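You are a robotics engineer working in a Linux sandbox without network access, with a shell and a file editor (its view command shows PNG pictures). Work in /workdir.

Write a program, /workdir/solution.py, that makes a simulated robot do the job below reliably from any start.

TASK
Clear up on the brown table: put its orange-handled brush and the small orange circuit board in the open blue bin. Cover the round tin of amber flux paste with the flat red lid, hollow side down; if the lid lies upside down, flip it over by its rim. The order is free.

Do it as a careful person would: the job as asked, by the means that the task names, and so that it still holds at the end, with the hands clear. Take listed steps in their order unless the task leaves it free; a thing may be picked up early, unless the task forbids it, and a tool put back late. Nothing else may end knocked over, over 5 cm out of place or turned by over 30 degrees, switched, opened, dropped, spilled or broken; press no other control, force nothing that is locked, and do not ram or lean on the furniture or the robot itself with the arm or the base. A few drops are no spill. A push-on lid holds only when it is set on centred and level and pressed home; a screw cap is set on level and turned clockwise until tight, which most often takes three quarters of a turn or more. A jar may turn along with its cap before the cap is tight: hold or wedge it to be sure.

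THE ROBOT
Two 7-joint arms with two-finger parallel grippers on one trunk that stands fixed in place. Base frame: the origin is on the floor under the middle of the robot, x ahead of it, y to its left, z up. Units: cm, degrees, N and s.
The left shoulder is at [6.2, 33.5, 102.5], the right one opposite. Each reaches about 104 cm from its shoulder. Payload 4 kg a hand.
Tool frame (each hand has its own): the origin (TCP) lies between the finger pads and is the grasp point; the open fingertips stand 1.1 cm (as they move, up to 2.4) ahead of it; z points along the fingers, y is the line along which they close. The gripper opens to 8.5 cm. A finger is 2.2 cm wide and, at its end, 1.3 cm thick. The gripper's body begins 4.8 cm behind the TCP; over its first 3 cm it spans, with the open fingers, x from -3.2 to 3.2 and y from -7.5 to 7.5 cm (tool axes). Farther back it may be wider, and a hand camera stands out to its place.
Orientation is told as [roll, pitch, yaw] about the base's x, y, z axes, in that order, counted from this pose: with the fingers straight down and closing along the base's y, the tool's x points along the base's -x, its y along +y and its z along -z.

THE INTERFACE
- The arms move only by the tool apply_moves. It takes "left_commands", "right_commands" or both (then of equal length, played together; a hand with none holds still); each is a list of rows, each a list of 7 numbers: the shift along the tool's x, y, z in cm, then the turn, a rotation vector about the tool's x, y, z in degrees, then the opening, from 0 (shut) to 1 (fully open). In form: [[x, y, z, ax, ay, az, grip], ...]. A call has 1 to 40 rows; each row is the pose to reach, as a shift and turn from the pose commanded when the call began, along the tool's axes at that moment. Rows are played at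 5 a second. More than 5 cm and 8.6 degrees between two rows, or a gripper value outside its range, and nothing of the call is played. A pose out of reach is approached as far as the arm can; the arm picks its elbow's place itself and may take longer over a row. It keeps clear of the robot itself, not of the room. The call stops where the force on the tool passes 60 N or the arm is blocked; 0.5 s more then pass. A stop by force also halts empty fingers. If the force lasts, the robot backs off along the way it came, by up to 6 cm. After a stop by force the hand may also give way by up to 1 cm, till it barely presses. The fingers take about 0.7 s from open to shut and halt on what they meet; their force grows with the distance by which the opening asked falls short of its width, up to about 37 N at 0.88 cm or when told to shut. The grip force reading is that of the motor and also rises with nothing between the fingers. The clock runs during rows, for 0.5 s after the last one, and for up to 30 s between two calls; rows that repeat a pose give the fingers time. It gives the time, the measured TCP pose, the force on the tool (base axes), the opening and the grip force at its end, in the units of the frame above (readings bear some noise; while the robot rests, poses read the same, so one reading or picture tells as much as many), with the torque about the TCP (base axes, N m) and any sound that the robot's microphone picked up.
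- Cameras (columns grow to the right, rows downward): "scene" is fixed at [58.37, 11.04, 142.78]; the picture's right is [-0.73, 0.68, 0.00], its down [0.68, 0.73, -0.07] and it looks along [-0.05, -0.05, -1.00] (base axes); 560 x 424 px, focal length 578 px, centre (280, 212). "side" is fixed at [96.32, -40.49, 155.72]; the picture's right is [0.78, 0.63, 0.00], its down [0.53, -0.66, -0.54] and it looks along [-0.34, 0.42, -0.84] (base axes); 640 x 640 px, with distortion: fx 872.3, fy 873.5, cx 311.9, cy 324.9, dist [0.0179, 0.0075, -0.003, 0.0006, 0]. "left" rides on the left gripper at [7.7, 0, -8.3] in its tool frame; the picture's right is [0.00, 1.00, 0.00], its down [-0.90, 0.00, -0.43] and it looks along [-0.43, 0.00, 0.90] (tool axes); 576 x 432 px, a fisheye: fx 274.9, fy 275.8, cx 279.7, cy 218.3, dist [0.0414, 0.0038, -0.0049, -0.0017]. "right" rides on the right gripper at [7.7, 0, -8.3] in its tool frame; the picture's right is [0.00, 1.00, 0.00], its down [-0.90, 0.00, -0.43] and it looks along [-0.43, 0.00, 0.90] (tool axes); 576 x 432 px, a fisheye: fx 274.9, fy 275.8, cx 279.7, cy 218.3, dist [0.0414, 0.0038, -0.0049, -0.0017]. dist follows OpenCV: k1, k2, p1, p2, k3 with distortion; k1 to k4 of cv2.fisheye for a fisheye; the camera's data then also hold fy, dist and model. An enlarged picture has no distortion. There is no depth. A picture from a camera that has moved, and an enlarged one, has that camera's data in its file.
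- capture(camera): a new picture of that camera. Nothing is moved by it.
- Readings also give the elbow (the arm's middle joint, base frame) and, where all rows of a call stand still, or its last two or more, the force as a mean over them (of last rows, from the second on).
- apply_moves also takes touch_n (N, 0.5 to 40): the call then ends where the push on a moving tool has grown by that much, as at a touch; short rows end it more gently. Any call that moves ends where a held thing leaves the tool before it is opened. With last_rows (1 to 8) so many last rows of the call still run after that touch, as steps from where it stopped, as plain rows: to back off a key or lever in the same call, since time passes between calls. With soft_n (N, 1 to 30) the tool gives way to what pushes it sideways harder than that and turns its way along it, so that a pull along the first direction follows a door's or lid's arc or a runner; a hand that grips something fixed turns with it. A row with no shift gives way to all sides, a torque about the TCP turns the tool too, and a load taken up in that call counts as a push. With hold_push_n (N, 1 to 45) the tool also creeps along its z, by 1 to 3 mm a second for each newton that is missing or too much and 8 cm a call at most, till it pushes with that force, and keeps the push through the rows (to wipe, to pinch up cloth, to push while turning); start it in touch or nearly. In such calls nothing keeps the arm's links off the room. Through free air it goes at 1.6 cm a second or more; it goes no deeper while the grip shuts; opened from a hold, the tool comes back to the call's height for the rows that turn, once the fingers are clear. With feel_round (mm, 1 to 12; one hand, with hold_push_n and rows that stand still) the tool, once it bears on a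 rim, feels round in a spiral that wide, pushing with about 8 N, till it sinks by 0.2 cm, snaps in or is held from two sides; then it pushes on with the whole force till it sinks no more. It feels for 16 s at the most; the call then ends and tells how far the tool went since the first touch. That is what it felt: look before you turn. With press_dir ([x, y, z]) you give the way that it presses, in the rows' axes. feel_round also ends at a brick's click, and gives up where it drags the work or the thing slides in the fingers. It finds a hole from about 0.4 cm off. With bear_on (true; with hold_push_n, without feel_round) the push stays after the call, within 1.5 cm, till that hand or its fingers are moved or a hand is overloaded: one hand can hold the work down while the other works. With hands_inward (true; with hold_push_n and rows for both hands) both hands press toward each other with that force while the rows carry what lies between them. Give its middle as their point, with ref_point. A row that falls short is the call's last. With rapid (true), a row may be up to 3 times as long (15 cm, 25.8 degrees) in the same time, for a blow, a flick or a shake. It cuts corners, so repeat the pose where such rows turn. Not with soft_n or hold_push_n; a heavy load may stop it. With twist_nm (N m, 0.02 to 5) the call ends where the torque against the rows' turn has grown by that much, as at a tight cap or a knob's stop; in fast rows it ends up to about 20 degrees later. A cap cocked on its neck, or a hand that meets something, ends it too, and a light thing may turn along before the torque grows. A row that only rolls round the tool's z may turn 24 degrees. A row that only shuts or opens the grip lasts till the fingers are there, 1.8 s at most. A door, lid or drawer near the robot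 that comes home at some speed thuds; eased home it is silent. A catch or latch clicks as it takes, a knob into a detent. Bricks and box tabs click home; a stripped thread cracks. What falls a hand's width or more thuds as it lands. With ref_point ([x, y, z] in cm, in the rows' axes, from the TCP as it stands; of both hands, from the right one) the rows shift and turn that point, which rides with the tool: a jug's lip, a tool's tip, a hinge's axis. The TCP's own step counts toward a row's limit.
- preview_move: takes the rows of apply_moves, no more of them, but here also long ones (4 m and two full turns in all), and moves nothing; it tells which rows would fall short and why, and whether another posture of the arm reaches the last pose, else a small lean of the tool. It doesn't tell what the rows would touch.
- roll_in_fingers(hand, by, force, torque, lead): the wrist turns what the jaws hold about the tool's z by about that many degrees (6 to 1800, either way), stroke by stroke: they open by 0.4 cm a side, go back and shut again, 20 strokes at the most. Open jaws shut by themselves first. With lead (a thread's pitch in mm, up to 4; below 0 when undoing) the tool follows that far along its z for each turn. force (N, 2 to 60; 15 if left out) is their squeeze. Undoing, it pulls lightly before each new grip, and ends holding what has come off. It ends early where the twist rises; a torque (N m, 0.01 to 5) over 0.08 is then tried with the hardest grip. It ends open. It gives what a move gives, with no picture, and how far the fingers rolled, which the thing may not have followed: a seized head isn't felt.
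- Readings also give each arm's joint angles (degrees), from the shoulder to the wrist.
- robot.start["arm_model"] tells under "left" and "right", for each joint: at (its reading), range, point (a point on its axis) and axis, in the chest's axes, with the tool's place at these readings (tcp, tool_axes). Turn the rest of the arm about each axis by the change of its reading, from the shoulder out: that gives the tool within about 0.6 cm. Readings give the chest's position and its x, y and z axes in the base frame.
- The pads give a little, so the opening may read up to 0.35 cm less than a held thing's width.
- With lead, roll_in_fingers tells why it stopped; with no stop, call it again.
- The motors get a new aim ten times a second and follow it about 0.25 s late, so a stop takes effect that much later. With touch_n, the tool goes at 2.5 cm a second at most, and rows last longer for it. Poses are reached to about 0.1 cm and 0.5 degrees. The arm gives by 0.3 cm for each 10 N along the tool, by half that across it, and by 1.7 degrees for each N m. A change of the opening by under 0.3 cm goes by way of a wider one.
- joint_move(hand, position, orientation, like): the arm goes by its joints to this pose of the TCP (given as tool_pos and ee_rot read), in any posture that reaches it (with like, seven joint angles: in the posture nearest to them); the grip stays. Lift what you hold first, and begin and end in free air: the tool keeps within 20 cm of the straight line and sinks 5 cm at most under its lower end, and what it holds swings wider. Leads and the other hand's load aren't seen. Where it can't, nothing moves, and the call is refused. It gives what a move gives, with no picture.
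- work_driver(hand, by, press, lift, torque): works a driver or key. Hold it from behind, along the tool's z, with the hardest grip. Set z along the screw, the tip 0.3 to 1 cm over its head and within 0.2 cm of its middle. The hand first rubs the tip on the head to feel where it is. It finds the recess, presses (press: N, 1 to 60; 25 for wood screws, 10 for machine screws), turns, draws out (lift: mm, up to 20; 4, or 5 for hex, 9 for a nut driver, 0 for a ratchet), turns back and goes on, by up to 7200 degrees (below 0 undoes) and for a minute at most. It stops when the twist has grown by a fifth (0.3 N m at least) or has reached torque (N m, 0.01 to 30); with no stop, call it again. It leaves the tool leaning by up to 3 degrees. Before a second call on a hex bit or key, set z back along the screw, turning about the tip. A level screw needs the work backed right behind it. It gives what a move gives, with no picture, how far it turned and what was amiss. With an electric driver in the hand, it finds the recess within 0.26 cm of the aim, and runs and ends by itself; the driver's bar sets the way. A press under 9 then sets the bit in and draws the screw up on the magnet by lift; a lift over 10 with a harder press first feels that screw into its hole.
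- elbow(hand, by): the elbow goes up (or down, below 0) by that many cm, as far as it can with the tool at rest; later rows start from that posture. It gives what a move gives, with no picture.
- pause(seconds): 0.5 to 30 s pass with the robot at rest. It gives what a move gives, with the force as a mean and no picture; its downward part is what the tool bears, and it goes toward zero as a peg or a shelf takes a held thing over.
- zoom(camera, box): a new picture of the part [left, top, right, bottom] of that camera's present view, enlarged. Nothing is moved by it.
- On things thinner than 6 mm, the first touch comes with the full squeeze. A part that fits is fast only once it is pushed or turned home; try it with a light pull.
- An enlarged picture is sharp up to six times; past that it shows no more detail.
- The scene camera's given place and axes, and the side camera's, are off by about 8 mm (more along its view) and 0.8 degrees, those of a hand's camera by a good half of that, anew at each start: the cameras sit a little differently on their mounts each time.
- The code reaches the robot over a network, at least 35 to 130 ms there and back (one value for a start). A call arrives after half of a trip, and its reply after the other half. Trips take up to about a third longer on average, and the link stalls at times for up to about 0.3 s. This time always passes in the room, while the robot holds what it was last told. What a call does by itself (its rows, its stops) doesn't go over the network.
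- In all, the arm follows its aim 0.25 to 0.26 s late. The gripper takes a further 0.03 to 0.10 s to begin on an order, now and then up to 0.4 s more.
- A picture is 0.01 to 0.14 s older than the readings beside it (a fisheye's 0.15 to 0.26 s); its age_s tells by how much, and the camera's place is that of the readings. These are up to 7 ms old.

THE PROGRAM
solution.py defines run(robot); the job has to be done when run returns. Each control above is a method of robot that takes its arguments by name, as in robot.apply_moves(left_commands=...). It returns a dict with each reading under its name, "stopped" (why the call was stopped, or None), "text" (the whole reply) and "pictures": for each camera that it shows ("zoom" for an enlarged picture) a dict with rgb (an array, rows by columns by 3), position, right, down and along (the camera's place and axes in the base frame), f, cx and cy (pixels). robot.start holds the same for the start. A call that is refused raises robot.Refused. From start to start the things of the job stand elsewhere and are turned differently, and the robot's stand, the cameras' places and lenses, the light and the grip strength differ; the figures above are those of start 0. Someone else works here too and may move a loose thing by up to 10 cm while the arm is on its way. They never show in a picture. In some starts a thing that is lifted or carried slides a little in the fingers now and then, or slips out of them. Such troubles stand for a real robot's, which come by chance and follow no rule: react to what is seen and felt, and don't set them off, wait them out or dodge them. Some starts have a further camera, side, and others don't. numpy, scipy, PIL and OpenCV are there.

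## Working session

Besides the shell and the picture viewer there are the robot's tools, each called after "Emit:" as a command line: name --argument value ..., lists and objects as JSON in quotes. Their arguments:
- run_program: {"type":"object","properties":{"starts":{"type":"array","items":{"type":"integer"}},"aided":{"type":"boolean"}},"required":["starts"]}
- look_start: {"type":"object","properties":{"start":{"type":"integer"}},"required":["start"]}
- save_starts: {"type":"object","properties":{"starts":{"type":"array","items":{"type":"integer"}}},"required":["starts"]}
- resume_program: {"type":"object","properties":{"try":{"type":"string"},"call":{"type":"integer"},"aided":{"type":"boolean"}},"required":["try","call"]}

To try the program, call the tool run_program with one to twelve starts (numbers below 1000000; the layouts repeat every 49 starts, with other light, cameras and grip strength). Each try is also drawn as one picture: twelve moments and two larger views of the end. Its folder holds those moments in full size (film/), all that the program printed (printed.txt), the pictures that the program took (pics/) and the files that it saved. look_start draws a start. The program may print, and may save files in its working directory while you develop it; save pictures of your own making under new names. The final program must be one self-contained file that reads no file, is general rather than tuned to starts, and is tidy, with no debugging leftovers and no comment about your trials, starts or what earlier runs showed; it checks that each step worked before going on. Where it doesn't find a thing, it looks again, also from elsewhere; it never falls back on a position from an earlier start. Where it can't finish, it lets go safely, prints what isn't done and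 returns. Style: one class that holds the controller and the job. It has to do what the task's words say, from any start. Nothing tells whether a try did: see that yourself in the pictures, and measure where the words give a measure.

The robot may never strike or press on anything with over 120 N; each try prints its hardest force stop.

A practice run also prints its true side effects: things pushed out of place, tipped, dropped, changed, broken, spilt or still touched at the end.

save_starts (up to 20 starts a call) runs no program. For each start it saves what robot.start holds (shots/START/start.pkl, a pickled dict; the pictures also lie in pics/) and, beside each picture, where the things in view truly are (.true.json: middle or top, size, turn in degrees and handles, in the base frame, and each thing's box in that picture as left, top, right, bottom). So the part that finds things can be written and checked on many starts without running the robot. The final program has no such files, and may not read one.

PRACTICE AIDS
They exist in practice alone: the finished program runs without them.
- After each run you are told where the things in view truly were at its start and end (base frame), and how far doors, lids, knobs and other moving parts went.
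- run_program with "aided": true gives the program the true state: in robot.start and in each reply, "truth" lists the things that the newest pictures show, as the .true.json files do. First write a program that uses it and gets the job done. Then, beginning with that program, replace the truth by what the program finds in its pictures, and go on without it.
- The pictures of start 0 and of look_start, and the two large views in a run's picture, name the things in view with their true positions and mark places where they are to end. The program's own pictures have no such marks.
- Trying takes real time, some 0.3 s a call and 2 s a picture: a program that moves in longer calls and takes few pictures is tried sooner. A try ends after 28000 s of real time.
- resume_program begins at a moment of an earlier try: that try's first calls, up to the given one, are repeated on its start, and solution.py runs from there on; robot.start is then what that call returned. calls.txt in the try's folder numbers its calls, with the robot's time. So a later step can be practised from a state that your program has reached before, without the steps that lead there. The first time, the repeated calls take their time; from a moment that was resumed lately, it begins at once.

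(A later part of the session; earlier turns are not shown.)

View /workdir/v1.png

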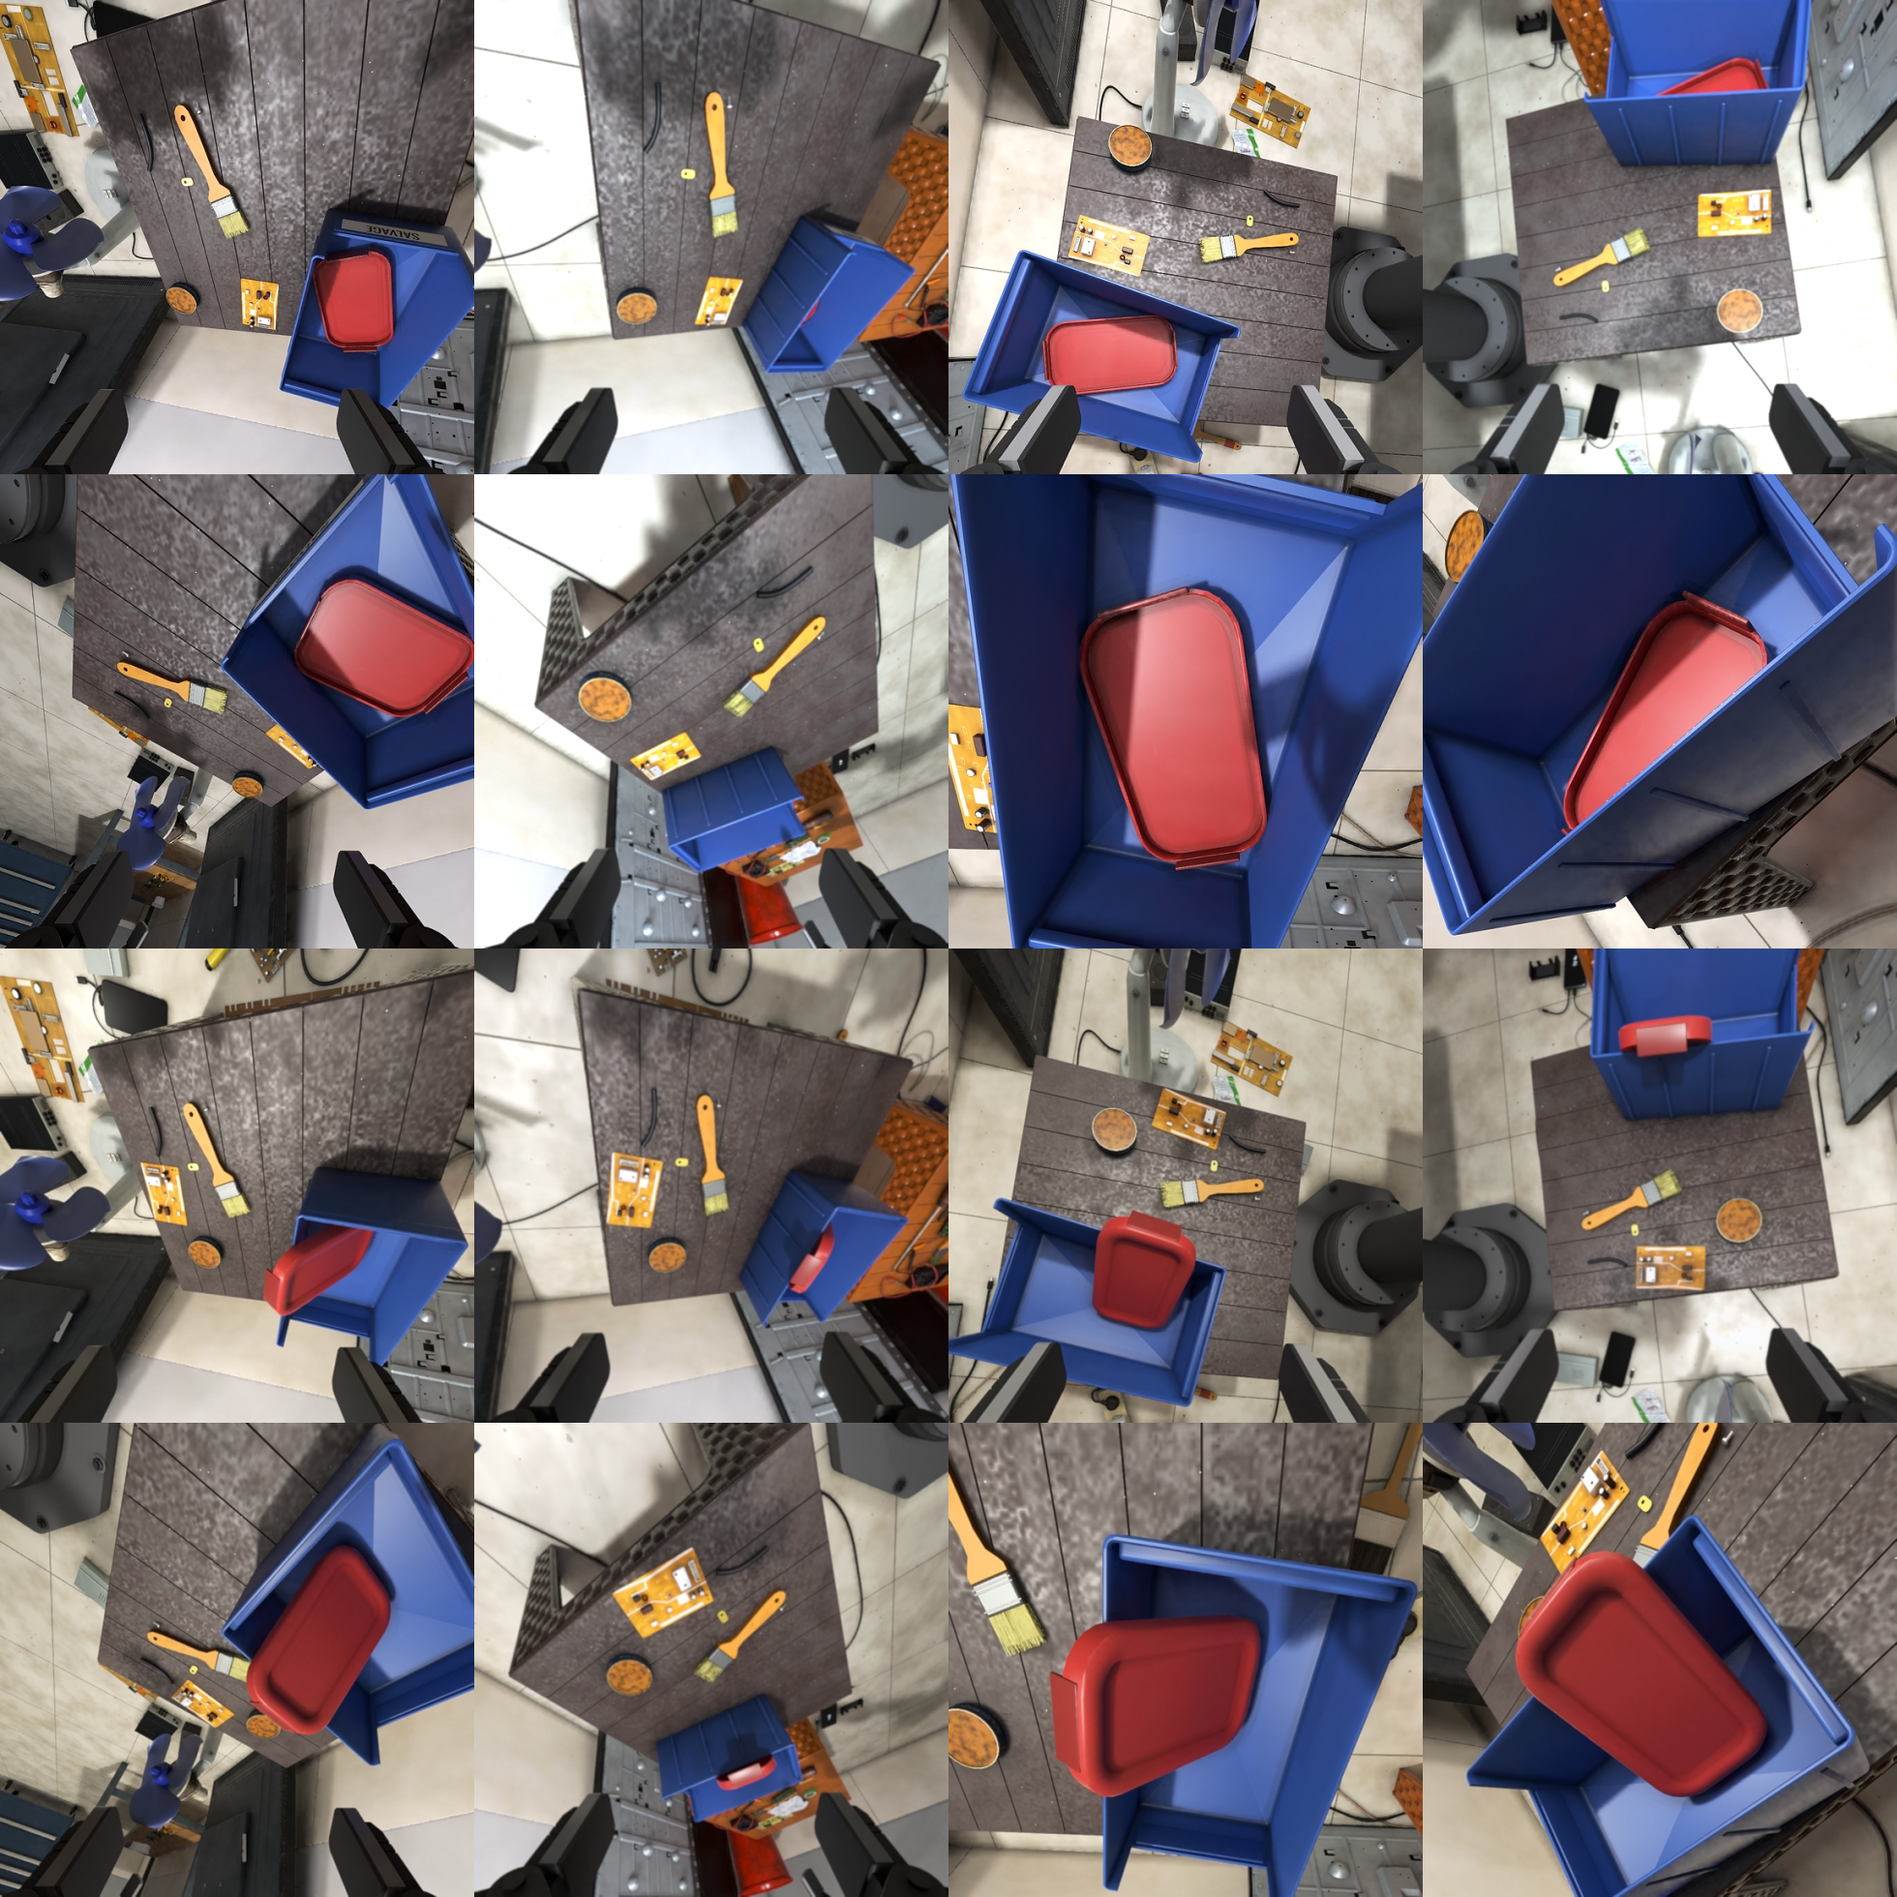

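```bash
cd /workdir; ls; cat src/a_head.py src/b_geom.py src/m_motion.py; cat mk2.sh; cat dev/e8.py
```

```text
dev
mk.sh
mk2.sh
mont.py
pics
pr.sh
runs
sheet.py
shots
solution.py
src
start0
tab.py
tab2.py
v1.png
v2.png
v3.png
v4.png
"""Put the brush and the circuit board in the blue bin and cover the flux tin with the red lid.

Units are cm, degrees, N and s. A pose is a 4 x 4 matrix; unless said otherwise it is in the base frame.
"""
import itertools

import cv2
import numpy as np
from scipy import ndimage
from scipy.optimize import least_squares
from scipy.spatial.transform import Rotation

HANDS = ("left", "right")
OTHER = {"left": "right", "right": "left"}
SIDE = {"left": 1, "right": -1}
X, Y, Z = np.eye(3)

# The robot.
FINGERS_DOWN = np.diag([-1.0, 1.0, -1.0])
FULL_OPENING = 8.5
CAMERA_PLACE = np.array([7.7, 0.0, -8.3])
CAMERA_AXES = np.array([[0.0, -0.9026, -0.4305], [1.0, 0.0, 0.0], [0.0, -0.4305, 0.9026]])
WRIST_BEHIND_TCP = 30.95
UPPER_ARM, FOREARM = 42.1, 31.4


# ---------------------------------------------------------------- geometry

def unit(v):
    v = np.asarray(v, float)
    return v / np.linalg.norm(v, axis=-1, keepdims=True)


def turn(axis, degrees):
    return Rotation.from_rotvec(unit(axis) * np.radians(degrees)).as_matrix()


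def pose(position=(0, 0, 0), axes=np.eye(3)):
    result = np.eye(4)
    result[:3, :3], result[:3, 3] = axes, position
    return result


def flat_pose(x, y, z, yaw):
    return pose((x, y, z), turn(Z, yaw))


def small_pose(values):
    """The pose for a shift and a rotation vector in degrees."""
    return pose(values[:3], Rotation.from_rotvec(values[3:6], degrees=True).as_matrix())


def axes_from(z, y):
    """Axes with this z and with their y as near to the given one as can be."""
    z = unit(z)
    y = unit(y - z * np.dot(y, z))
    return np.column_stack([np.cross(y, z), y, z])


def shifted(frame, offset):
    """The pose, or each of a stack of poses, shifted in the base frame."""
    result = np.array(frame)
    result[..., :3, 3] += offset
    return result


def backed(tool, distance):
    return shifted(tool, -distance * tool[..., :3, 2])


def carry(frame, points):
    """Points given in the frame (or in each of a stack of frames), in the base frame."""
    return points @ np.swapaxes(frame[..., :3, :3], -1, -2) + frame[..., None, :3, 3]


def within(frame, points):
    return (points - frame[:3, 3]) @ frame[:3, :3]


def angle_between(a, b):
    return np.degrees(np.arccos(np.clip((np.trace(a[:3, :3].T @ b[:3, :3]) - 1) / 2, -1, 1)))


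def distance_between(a, b):
    return np.linalg.norm(a[:3, 3] - b[:3, 3])


def between(a, b, step, turn_step):
    """Poses along the straight way from a (left out) to b."""
    count = max(1, int(np.ceil(max(distance_between(a, b) / step, angle_between(a, b) / turn_step))))
    twist = Rotation.from_matrix(a[:3, :3].T @ b[:3, :3]).as_rotvec()
    return [pose(a[:3, 3] + (b[:3, 3] - a[:3, 3]) * u, a[:3, :3] @ Rotation.from_rotvec(twist * u).as_matrix())
            for u in np.arange(1, count + 1) / count]


def pose_from_reading(position, angles):
    return pose(position, Rotation.from_euler("xyz", angles, degrees=True).as_matrix() @ FINGERS_DOWN)


def reading_angles(tool):
    return Rotation.from_matrix(tool[:3, :3] @ FINGERS_DOWN).as_euler("xyz", degrees=True).tolist()


def tip_reach(opening):
    """How far the fingertips stand ahead of the TCP: they swing on links and advance as they shut."""
    return np.sqrt(5.75 ** 2 - (opening / 2 - 0.58) ** 2) - 3.35


def looking_pose(target, eye, yaw):
    """The tool pose that puts the hand's camera at eye and sees the target clear of the fingers."""
    axes = axes_from(target - eye, turn(Z, yaw) @ Y) @ turn(Y, 8)
    return pose(eye - axes @ CAMERA_PLACE, axes)


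# ---------------------------------------------------------------- arm kinematics

POSTURE_SEEDS = np.array([[a, 80, c, 80, e, f, g] for a, c, e, f, g in itertools.product(
    (-30, 30), (-50, 0, 50), (-100, 0, 100), (-50, 50), (-90, 90))], float)


def read_arm(start, hand):
    model = start["arm_model"][hand]
    arm = {key: np.array(model[key], float) for key in ("at", "range", "point", "tcp")}
    arm["axis"] = unit(model["axis"])
    arm["tool"] = Rotation.from_matrix(np.transpose(model["tool_axes"])).as_matrix()
    arm["chest"] = np.array(start["chest position"], float)
    arm["shoulder"] = arm["chest"] + [*arm["point"][0, :2], arm["point"][1, 2]]
    return arm


def arm_frames(arm, joints):
    """For each row of joint angles: the TCP, the tool's axes, and a point and the axis of each joint."""
    axes, origin = np.tile(np.eye(3), (len(joints), 1, 1)), np.tile(arm["chest"], (len(joints), 1))
    points, directions = [], []
    for j in range(7):
        points.append(axes @ arm["point"][j] + origin)
        directions.append(axes @ arm["axis"][j])
        change = np.outer(joints[:, j] - arm["at"][j], arm["axis"][j])
        axes = axes @ Rotation.from_rotvec(change, degrees=True).as_matrix()
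        origin = points[-1] - axes @ arm["point"][j]
    return axes @ arm["tcp"] + origin, axes @ arm["tool"], np.stack(points, 1), np.stack(directions, 1)


def solve_joints(arm, seeds, tool, rounds=36):
    """Damped least squares from each seed, easing away from the joints' ends: angles, and which arrived."""
    joints = np.array(seeds, float)
    low, high = arm["range"].T
    for left in range(rounds, -1, -1):
        tcp, axes, points, directions = arm_frames(arm, joints)
        error = np.hstack([(tool[:3, 3] - tcp) / 30,
                           Rotation.from_matrix(tool[:3, :3] @ axes.transpose(0, 2, 1)).as_rotvec()])
        if not left:
            return joints, np.linalg.norm(error, axis=1) < 0.01
        jacobian = np.concatenate([np.cross(directions, tcp[:, None] - points) / 30, directions], 2)
        inverse = jacobian @ np.linalg.inv(jacobian.transpose(0, 2, 1) @ jacobian + 2e-3 * np.eye(6))
        ease = -0.05 * (left > 6) * ((2 * joints - low - high) / (high - low)) ** 5 * (np.arange(7) != 3)
        step = np.degrees((inverse @ (error - (ease[:, None] @ jacobian)[:, 0])[..., None])[..., 0] + ease)
        joints += step * np.minimum(1, 25 / np.abs(step).max(1, keepdims=True).clip(1e-9))
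        joints[:, ::2] = (joints[:, ::2] + 180) % 360 - 180
        joints[:, 1::2] = np.clip(joints[:, 1::2], low[1::2], high[1::2])


def postures(arm, tools, now):
    """Postures at the first tool pose from which the others can be followed, the most comfortable first."""
    low, high = arm["range"].T
    first, good = solve_joints(arm, np.vstack([POSTURE_SEEDS, now]), tools[0])
    first = joints = first[good]
    cost = np.abs(first - now).sum(1) / 60
    for i, tool in enumerate(tools):
        if i and len(first):
            earlier = joints
            joints, good = solve_joints(arm, earlier, tool, rounds=10)
            cost = cost + np.where(good & (np.abs(joints - earlier).max(1) < 100), 0, np.inf)
        if not len(first):
            return []
        room = np.minimum(joints - low, high - joints) + 35 * (np.arange(7) == 3)
        elbow = arm_frames(arm, joints)[2][:, 3]
        cost = cost + np.where(room.min(1) > 4, 0, np.inf) + (
            (np.maximum(0, 45 - room) ** 2).sum(1) / 80 + np.maximum(0, 20 - np.abs(joints[:, 5])) / 4
            - elbow[:, 2] / 5 + np.maximum(0, 25 - elbow[:, 0]) + np.maximum(0, 22 - np.abs(elbow[:, 1])) / 2
        ) / len(tools)
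    chosen = []
    for i in np.argsort(cost):
        if np.isfinite(cost[i]) and all(np.abs(first[i] - q).max() > 30 for q in chosen):
            chosen.append(first[i])
    return chosen[:4]


def reach_room(arm, tools):
    """Roughly how many cm each tool pose lies inside the arm's reach (below 0: outside)."""
    along = tools[..., :3, 2]
    wrist = tools[..., :3, 3] - WRIST_BEHIND_TCP * along
    span = wrist - arm["shoulder"]
    length = np.linalg.norm(span, axis=-1)
    bent = np.clip(length, 30, UPPER_ARM + FOREARM)
    at_shoulder = np.degrees(np.arccos((UPPER_ARM ** 2 + bent ** 2 - FOREARM ** 2) / (2 * UPPER_ARM * bent)))
    at_wrist = np.degrees(np.arccos((FOREARM ** 2 + bent ** 2 - UPPER_ARM ** 2) / (2 * FOREARM * bent)))
    droop = np.degrees(np.arccos(span[..., 2] / length)) - at_shoulder
    kink = np.degrees(np.arccos(np.clip((along * span).sum(-1) / length, -1, 1))) + 0.3 * at_wrist
    off_trunk = np.hypot(wrist[..., 0], np.maximum(np.abs(wrist[..., 1]) - 15, 0)) - 25
    return np.min([72.6 - length, length - 34, (120 - droop) / 2, (110 - kink) / 2, off_trunk], axis=0)


# ---------------------------------------------------------------- the controller and the job

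class TableJob:
    """Drives the robot through the job. A step that goes wrong raises RuntimeError and is tried again."""

    def __init__(self, robot):
        self.robot = robot
        self.reading = robot.start
        self.arm = {hand: read_arm(robot.start, hand) for hand in HANDS}
        self.aim = {hand: self.tool(hand) for hand in HANDS}
        self.opening = {hand: FULL_OPENING for hand in HANDS}
        self.mount = {hand: np.eye(4) for hand in HANDS}
        self.INIT

    # ------------------------------------------------------------ readings and moves

    def tool(self, hand):
        return pose_from_reading(self.reading[hand + "_tool_pos"], self.reading[hand + "_ee_rot"])

    def width(self, hand):
        return self.reading[hand + "_grip_width"]

    def joints(self, hand):
        return np.array(self.reading[hand + "_joint angles"], float)

    def rows(self, hand, tools, openings):
        relative = np.linalg.inv(self.aim[hand]) @ np.array(tools)
        twists = Rotation.from_matrix(relative[:, :3, :3]).as_rotvec(degrees=True)
        return np.column_stack([relative[:, :3, 3], twists, np.clip(np.array(openings) / FULL_OPENING, 0, 1)]).tolist()

    def play(self, hand, tools, openings=None, **options):
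        """Play tool poses as rows. True if the hand arrived, False if it was stopped or fell short."""
        openings = [self.opening[hand]] * len(tools) if openings is None else list(openings)
        size = 20 if angle_between(tools[0], tools[-1]) > 90 or len(tools) > 40 else 40
        for i in range(0, len(tools), size):
            rows = self.rows(hand, tools[i:i + size], openings[i:i + size])
            self.reading = self.robot.apply_moves(**{hand + "_commands": rows}, **options)
            goal, now = tools[i:i + size][-1], self.tool(hand)
            self.opening[hand] = openings[i:i + size][-1]
            arrived = not self.reading["stopped"] and distance_between(goal, now) < 0.7 and angle_between(goal, now) < 2.5
            self.aim[hand] = goal if arrived else now
            if not arrived:
                return False
        return True

    def move(self, hand, *waypoints, step=3.5, turn_step=7.5, **options):
        tools = [self.aim[hand]]
        for waypoint in waypoints:
            tools += between(tools[-1], waypoint, step, turn_step)
        return self.play(hand, tools[1:], **options)

    def set_opening(self, hand, opening):
        self.play(hand, [self.aim[hand]] * 2, [opening] * 2)

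    def can_follow(self, hand, waypoints):
        """Whether the arm gets through the waypoints on straight lines from the posture that it has now."""
        tools = [self.aim[hand]]
        for waypoint in waypoints:
            tools += between(tools[-1], waypoint, 40, 60)
        rows = self.rows(hand, tools[1:], [self.opening[hand]] * (len(tools) - 1))
        try:
            reply = self.robot.preview_move(**{hand + "_commands": rows})
        except self.robot.Refused:
            return False
        return "fall short" not in reply["text"]

    def swing(self, hand, goal, then=()):
        """Go by the joints to a posture at the goal from which the further waypoints can be followed."""
        for posture in postures(self.arm[hand], [goal, *then], self.joints(hand)):
            try:
                self.reading = self.robot.joint_move(hand=hand, position=goal[:3, 3].tolist(),
                                                     orientation=reading_angles(goal), like=posture.tolist())
            except self.robot.Refused:
                continue
            self.aim[hand] = self.tool(hand)
            if self.reading["stopped"] or distance_between(goal, self.aim[hand]) > 1.5:
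                return False
            if not then or self.can_follow(hand, then):
                return True
        return False

    def settle(self):
        self.reading = self.robot.pause(seconds=0.5)

    def picture(self, hand, target, radius):
        """An enlarged picture from the hand's camera of what lies within the radius about the target."""
        lens = self.robot.start["pictures"][hand]
        camera = self.tool(hand) @ pose(CAMERA_PLACE, CAMERA_AXES)
        x, y, z = within(camera, np.asarray(target, float))
        off_axis = np.arctan2(np.hypot(x, y), z)
        middle = [lens["cx"], lens["cy"]] + lens["f"] * off_axis * (1 + lens["dist"][0] * off_axis ** 2) * unit([x, y])
        size = np.array(lens["rgb"].shape[1::-1])
        half = np.clip(lens["f"] * np.arctan(radius / np.linalg.norm([x, y, z])), 30, 190)
        middle = np.clip(middle, half, size - half)
        box = np.concatenate([middle - half, middle + half]).astype(int).tolist()
        shot = self.robot.zoom(camera=hand, box=box)["pictures"]["zoom"]
        axes = Rotation.from_matrix(np.column_stack([shot["right"], shot["down"], shot["along"]])).as_matrix()
        view = {"rgb": np.asarray(shot["rgb"]), "f": shot["f"], "centre": np.array([shot["cx"], shot["cy"]]),
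                "hand": hand, "nominal": pose(shot["position"], axes),
                "hands": {h: (self.tool(h), self.width(h)) for h in HANDS}}
        view["camera"] = view["nominal"] @ self.mount[hand]
        return view
cat src/a_head.py src/b_geom.py src/m_motion.py dev/$1.py | grep -v self.INIT > solution.py
import pickle
def run(robot):
    d=TableJob(robot); C=np.array([59,4,38.]); views=[]
    T={t['name']:t for t in robot.start['truth']}
    for eye,yaw in SURVEY:
        for h in HANDS:
            sg=SIDE[h]
            print(h,d.swing(h,looking_pose(C,C+np.array(eye)*[1,sg,1],yaw*sg)),d.joints(h),d.reading['t'])
        d.settle()
        for h in HANDS: views.append(d.picture(h,C,30))
    close=[]
    d.swing('right',pose([45,-32,78],FINGERS_DOWN))
    L=np.array(T['lid']['centre'])
    for off,yaw in (((-9,3,27),0),((-6,16,24),40)):
        if d.swing('left',looking_pose(L,L+off,yaw)): d.settle(); close.append(d.picture('left',L,14))
    o=robot.capture(camera='scene'); T.update({t['name']:t for t in o['truth']})
    pickle.dump(dict(views=views,close=close,truth=T,start=robot.start),open('data.pkl','wb'))
SURVEY=(((-20,16,38),0),((5,16,42),100),((-6,27,34),-50))
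```

```bash
cd /workdir; cat tab2.py; python3 tab2.py | head -60; ls runs
```

```text
import json,glob,pickle,sys,os
def truth(s):
    T={}
    for f in glob.glob(f'shots/{s}/pics/*.true.json'):
        for t in json.load(open(f))['things']: T[t['name']]=t
    return T
if __name__=='__main__':
  for s in sorted(int(x) for x in os.listdir('shots')):
    if len(sys.argv)>1 and str(s) not in sys.argv[1:]: continue
    T=truth(s)
    st=pickle.load(open(f'shots/{s}/start.pkl','rb'))
    o=f"{s:3d} {'S' if 'side' in st['pictures'] else '-'}"
    for n,k in (('lid','L'),('parts bin','B'),('audio board','A'),('tin of flux paste','T'),('flat brush','R')):
        t=T.get(n)
        if t is None: o+=f' {k}:none'; continue
        c=t['centre']
        o+=f" {k}:{c[0]:.0f},{c[1]:.0f}"
        if k=='L' or t['tilt']>0: o+=f",{c[2]:.1f}"
        if k!='T': o+=f" y{t['yaw']:.0f}"
        if k=='L' or t['tilt']>0: o+=f" t{t['tilt']}"
    print(o)
  0 S L:67,22,39.2 y12 t180 B:66,22 y-102 A:70,6 y82 T:69,-8 R:49,3 y16
  1 S L:59,12,52.3 y-90 t0 B:67,10 y-176 A:45,13 y5 T:55,-11 R:49,-2 y16
  2 S L:51,18,38.8 y-90 t180 B:68,18 y0 A:55,-2 y-89 T:66,-0 R:49,3 y16
  3 S L:64,18,46.5 y-99 t55 B:67,21 y81 A:59,-8 y-99 T:70,-3 R:54,3 y16
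  4 S L:56,12,39.8 y-92 t173 B:74,12 y0 A:54,12 y137 T:78,-7 R:54,-2 y16
  5 S L:56,18,39.5 y-89 t173 B:74,18 y0 A:56,21 y-18 T:78,-5 R:54,3 y16
  6 S L:59,13,51.8 y-90 t4 B:64,14 y107 A:55,-8 y-89 T:69,-5 R:49,-2 y16
  7 S L:54,7,39.9 y-112 t171 B:75,9 y169 A:78,-19 y82 T:56,2 R:54,-7 y16
  8 S L:50,10,39.8 y-74 t173 B:70,9 y-170 A:55,-12 y-89 T:53,5 R:49,-7 y16
  9 S L:58,14,46.7 y-99 t61 B:65,17 y-99 A:40,12 y147 T:70,-5 R:49,-2 y16
 10 S L:55,9,39.1 y-90 t178 B:72,16 y173 A:60,-12 y-108 T:76,-14 R:54,-2 y16
 11 S L:60,13,47.0 y-90 t60 B:54,16 y-69 A:55,-8 y-89 T:71,-12 R:49,-2 y16
 12 S L:51,18,38.8 y-90 t180 B:68,18 y0 A:55,-2 y-89 T:68,-0 R:49,3 y16
 13 S L:60,12,51.2 y-93 t11 B:52,18 y-104 A:55,-8 y-89 T:70,-5 R:49,-2 y16
 14 S L:65,16,39.2 y-35 t180 B:63,17 y-116 A:60,-14 y-84 T:67,-4 R:49,-2 y16
 15 S L:63,11,39.5 y-73 t175 B:78,12 y0 A:62,9 y58 T:68,-14 R:59,-2 y16
 16 S L:50,6,39.7 y-86 t173 B:71,8 y177 A:48,4 y172 T:64,-11 R:49,-7 y16
 17 S L:59,13,46.1 y-92 t50 B:66,15 y-92 A:46,12 y67 T:72,-11 R:49,-2 y16
 18 S L:60,7,45.6 y-90 t44 B:62,6 y89 A:55,-12 y-89 T:67,-19 R:49,-7 y16
 19 S L:59,12,51.3 y-90 t0 B:65,12 y89 A:55,-8 y-89 T:73,-8 R:49,-2 y16
 20 S L:54,18,39.4 y-114 t175 B:74,18 y0 A:59,13 y-75 T:69,-2 R:54,3 y16
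 21 S L:59,13,46.6 y-87 t53 B:58,16 y-107 A:60,-14 y101 T:70,-10 R:49,-2 y16
 22 S L:59,18,46.6 y-81 t53 B:62,20 y69 A:62,-2 y-180 T:73,-6 R:49,3 y16
 23 S L:60,9,46.1 y-82 t49 B:63,11 y-82 A:54,-17 y97 T:68,-6 R:49,-7 y16
 24 S L:60,20,44.9 y93 t136 B:55,19 y93 A:56,-13 y-85 T:68,-2 R:49,-2 y16
 25 S L:56,19,39.9 y-101 t173 B:74,18 y0 A:47,17 y70 T:60,12 R:54,3 y16
 26 S L:59,12,51.3 y-90 t0 B:66,15 y88 A:55,-8 y-89 T:70,-11 R:49,-2 y16
 27 S L:59,8,51.8 y-90 t4 B:65,9 y108 A:55,-12 y-89 T:68,-16 R:49,-7 y16
 28 S L:58,19,46.7 y-106 t60 B:64,21 y74 A:41,14 y-153 T:63,-5 R:49,3 y16
 29 S L:52,13,39.6 y-90 t173 B:68,12 y0 A:51,9 y-85 T:65,-6 R:49,-2 y16
 30 S L:53,21,39.6 y-85 t174 B:69,14 y5 A:51,19 y12 T:66,-5 R:49,3 y16
 31 S L:68,18,39.2 y149 t180 B:70,18 y87 A:60,-8 y-89 T:74,-4 R:54,-2 y16
 32 S L:61,7,46.5 y-63 t58 B:61,11 y64 A:55,-12 y-89 T:71,-18 R:49,-7 y16
 33 S L:51,12,39.5 y-91 t175 B:68,12 y0 A:50,15 y-133 T:69,-7 R:49,-2 y16
 34 S L:59,12,51.0 y-90 t11 B:67,18 y92 A:55,-8 y-89 T:64,2 R:49,-2 y16
 35 S L:56,13,39.4 y-92 t173 B:74,12 y0 A:58,10 y178 T:71,-7 R:54,-2 y16
 36 S L:58,7,46.0 y-83 t51 B:67,18 y87 A:58,-13 y5 T:68,-1 R:49,-2 y16
 37 S L:59,12,46.7 y-82 t55 B:58,17 y69 A:55,-13 y-104 T:74,-10 R:49,-2 y16
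 38 S L:65,13,46.4 y-90 t51 B:58,14 y-76 A:60,-8 y-89 T:78,8 R:54,-2 y16
 39 S L:59,12,51.3 y-90 t0 B:53,15 y-68 A:70,-4 y79 T:68,-13 R:49,-2 y16
 40 S L:58,14,46.2 y-104 t51 B:56,17 y76 A:55,-8 y-89 T:72,-8 R:49,-2 y16
 41 S L:73,15,38.8 y-86 t180 B:56,22 y-180 A:60,-2 y-89 T:75,-5 R:54,3 y16
 42 S L:60,13,46.3 y-82 t52 B:63,16 y98 A:55,-8 y-89 T:72,-3 R:49,-2 y16
 43 S L:60,12,50.9 y-93 t15 B:48,14 y-71 A:66,-3 y-84 T:70,13 R:49,-2 y16
 44 S L:56,12,38.8 y-90 t180 B:74,12 y0 A:60,-13 y95 T:74,-10 R:54,-2 y16
 45 S L:54,17,39.8 y-89 t173 B:69,13 y-172 A:55,-8 y-89 T:56,11 R:49,-2 y16
 46 S L:59,12,51.7 y-90 t4 B:63,16 y-70 A:56,-13 y-74 T:74,-8 R:49,-2 y16
 47 S L:59,12,51.5 y-90 t10 B:66,16 y-69 A:59,-12 y94 T:70,-11 R:49,-2 y16
 48 S L:59,8,52.3 y-90 t0 B:66,10 y-64 A:55,-12 y-89 T:66,-15 R:49,-7 y16
 49 S L:67,22,39.2 y12 t180 B:66,22 y-102 A:70,6 y82 T:69,-8 R:49,3 y16
 50 S L:59,12,52.3 y-90 t0 B:67,10 y-176 A:45,13 y5 T:55,-11 R:49,-2 y16
 51 S L:51,18,38.8 y-90 t180 B:68,18 y0 A:55,-2 y-89 T:66,-0 R:49,3 y16
 52 S L:64,18,46.5 y-99 t55 B:67,21 y81 A:59,-8 y-99 T:70,-3 R:54,3 y16
 53 S L:56,12,39.8 y-92 t173 B:74,12 y0 A:54,12 y137 T:78,-7 R:54,-2 y16
 54 S L:56,18,39.5 y-89 t173 B:74,18 y0 A:56,21 y-18 T:78,-5 R:54,3 y16
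 55 S L:59,13,51.8 y-90 t4 B:64,14 y107 A:55,-8 y-89 T:69,-5 R:49,-2 y16
 56 S L:54,7,39.9 y-112 t171 B:75,9 y169 A:78,-19 y82 T:56,2 R:54,-7 y16
 57 S L:50,10,39.8 y-74 t173 B:70,9 y-170 A:55,-12 y-89 T:53,5 R:49,-7 y16
 58 S L:58,14,46.7 y-99 t61 B:65,17 y-99 A:40,12 y147 T:70,-5 R:49,-2 y16
 59 S L:55,9,39.1 y-90 t178 B:72,16 y173 A:60,-12 y-108 T:76,-14 R:54,-2 y16
004_start19
004_start2
005_start2
006_start3
007_start3
008_start1
008_start148
008_start50
008_start99
009_start19
009_start2
010_start117
010_start166
010_start19
010_start68
011_start0
011_start13
011_start3
011_start4
011_start6
011_start7
012_start0
012_start3
012_start4
012_start6
012_start7
```

```bash
cd /workdir; cat mont.py; python3 - <<'E'
import pickle,cv2,numpy as np
d=pickle.load(open('runs/012_start3/data.pkl','rb'))
ims=[v['rgb'][...,::-1] for v in d['views']]
m=np.vstack([np.hstack(ims[:3]),np.hstack(ims[3:])])
cv2.imwrite('v1.png',m)
print(d['views'][0].keys(), d['views'][0]['f'], d['views'][0]['centre'])
for k,t in d['truth'].items(): print(k,{a:b for a,b in t.items() if a!='name'})
print(d['start'].keys())
print({k:(v if k!='rgb' else v.shape) for k,v in d['start']['pictures']['scene'].items()})
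E
```

```text
import sys,cv2,numpy as np
out,cols,sc=sys.argv[1],int(sys.argv[2]),float(sys.argv[3])
ims=[cv2.imread(f) for f in sys.argv[4:]]
ims=[cv2.resize(i,None,fx=sc,fy=sc,interpolation=cv2.INTER_AREA) for i in ims]
H=max(i.shape[0] for i in ims);W=max(i.shape[1] for i in ims)
ims=[cv2.copyMakeBorder(i,0,H-i.shape[0],0,W-i.shape[1],0) for i in ims]
while len(ims)%cols: ims.append(ims[0]*0)
cv2.imwrite(out,np.vstack([np.hstack(ims[i:i+cols]) for i in range(0,len(ims),cols)]))
dict_keys(['rgb', 'f', 'centre', 'hand', 'nominal', 'hands', 'camera']) 350.0 [288.3 410.8]
flat brush {'centre': [54.1, 2.7, 38.5], 'size': [15.7, 3.4, 1.1], 'yaw': 16.0, 'tilt': 0, 'foot_top_z': [37.9, 39.1]}
parts bin {'centre': [67.1, 21.4, 44.2], 'size': [15.0, 23.5, 12.5], 'yaw': 81.0, 'tilt': 0, 'foot_top_z': [38.0, 50.5], 'handles': [[78.4, 19.7, 44.5]]}
audio board {'centre': [59.1, -7.6, 38.7], 'size': [6.3, 10.2, 1.4], 'yaw': -99.0, 'tilt': 0, 'foot_top_z': [38.0, 39.4]}
lid {'centre': [63.5, 18.5, 46.5], 'size': [17.0, 9.8, 1.7], 'yaw': -99.0, 'tilt': 55, 'foot_top_z': [39.0, 53.9]}
tin of flux paste {'centre': [69.5, -2.6, 38.8], 'size': [6.0, 6.0, 1.6], 'yaw': 84.0, 'tilt': 0, 'foot_top_z': [38.0, 39.6]}
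piece of sleeving {'centre': [49.7, -5.4, 38.3], 'corners': [[52.6, -6.4, 38.3], [46.6, -5.1, 38.3], [46.6, -5.1, 38.3], [52.6, -6.4, 38.3]], 'top_z': 38.3}
brass lug {'centre': [54.5, -1.2, 38.1], 'size': [1.7, 1.0, 0.2], 'yaw': -89.0, 'tilt': 0, 'foot_top_z': [38.0, 38.2]}
screw {'centre': [47.2, 2.6, 38.3], 'size': [1.0, 0.7, 0.7], 'yaw': -170.0, 'tilt': 12, 'foot_top_z': [37.8, 38.7]}
fan rotor {'centre': [61.3, -38.0, 39.4], 'moves': 'turns', 'axis': [-0.92, 0.36, 0.17], 'pivot': [61.4, -38.0, 39.4], 'now': -0.0, 'shut_open': [0.0, 360.0]}
long screwdriver {'centre': [68.7, 62.0, 35.9], 'size': [30.8, 3.1, 3.1], 'yaw': 6.0, 'tilt': 40, 'foot_top_z': [33.0, 38.8]}
brown table {'centre': [60.9, 9.1, 19.0], 'size': [43.4, 43.3, 38.0], 'yaw': -90.0, 'tilt': 0, 'foot_top_z': [0.0, 38.0]}
small pliers handle {'centre': [62.0, 65.9, 35.2], 'moves': 'turns', 'axis': [0.0, 0.0, 1.0], 'pivot': [65.2, 66.4, 35.2], 'now': 0.0, 'shut_open': [0.0, 30.0]}
small pliers {'centre': [61.5, 67.3, 35.3], 'size': [12.6, 2.9, 1.0], 'yaw': 177.0, 'tilt': 2, 'foot_top_z': [34.8, 35.8]}
tiny screwdriver {'centre': [74.8, 68.8, 35.2], 'size': [8.1, 0.9, 0.8], 'yaw': 106.0, 'tilt': 20, 'foot_top_z': [34.5, 35.9]}
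dict_keys(['stopped', 'text', 't', 'left_tool_pos', 'left_ee_rot', 'left_force', 'left_ft_torque', 'left_grip_width', 'left_grasp_force', 'left_joint angles', 'left_elbow', 'right_tool_pos', 'right_ee_rot', 'right_force', 'right_ft_torque', 'right_grip_width', 'right_grasp_force', 'right_joint angles', 'right_elbow', 'chest position', 'chest axes', 'truth', 'pictures', 'arm_model'])
{'position': array([ 61.23,  14.51, 135.68]), 'right': array([-0.6337,  0.7735,  0.    ]), 'down': array([ 0.7658,  0.6274, -0.1408]), 'along': array([-0.1089, -0.0892, -0.99  ]), 'f': 539.8, 'cx': 280.0, 'cy': 212.0, 'age_s': 0.04, 'rgb': (424, 560, 3)}
```

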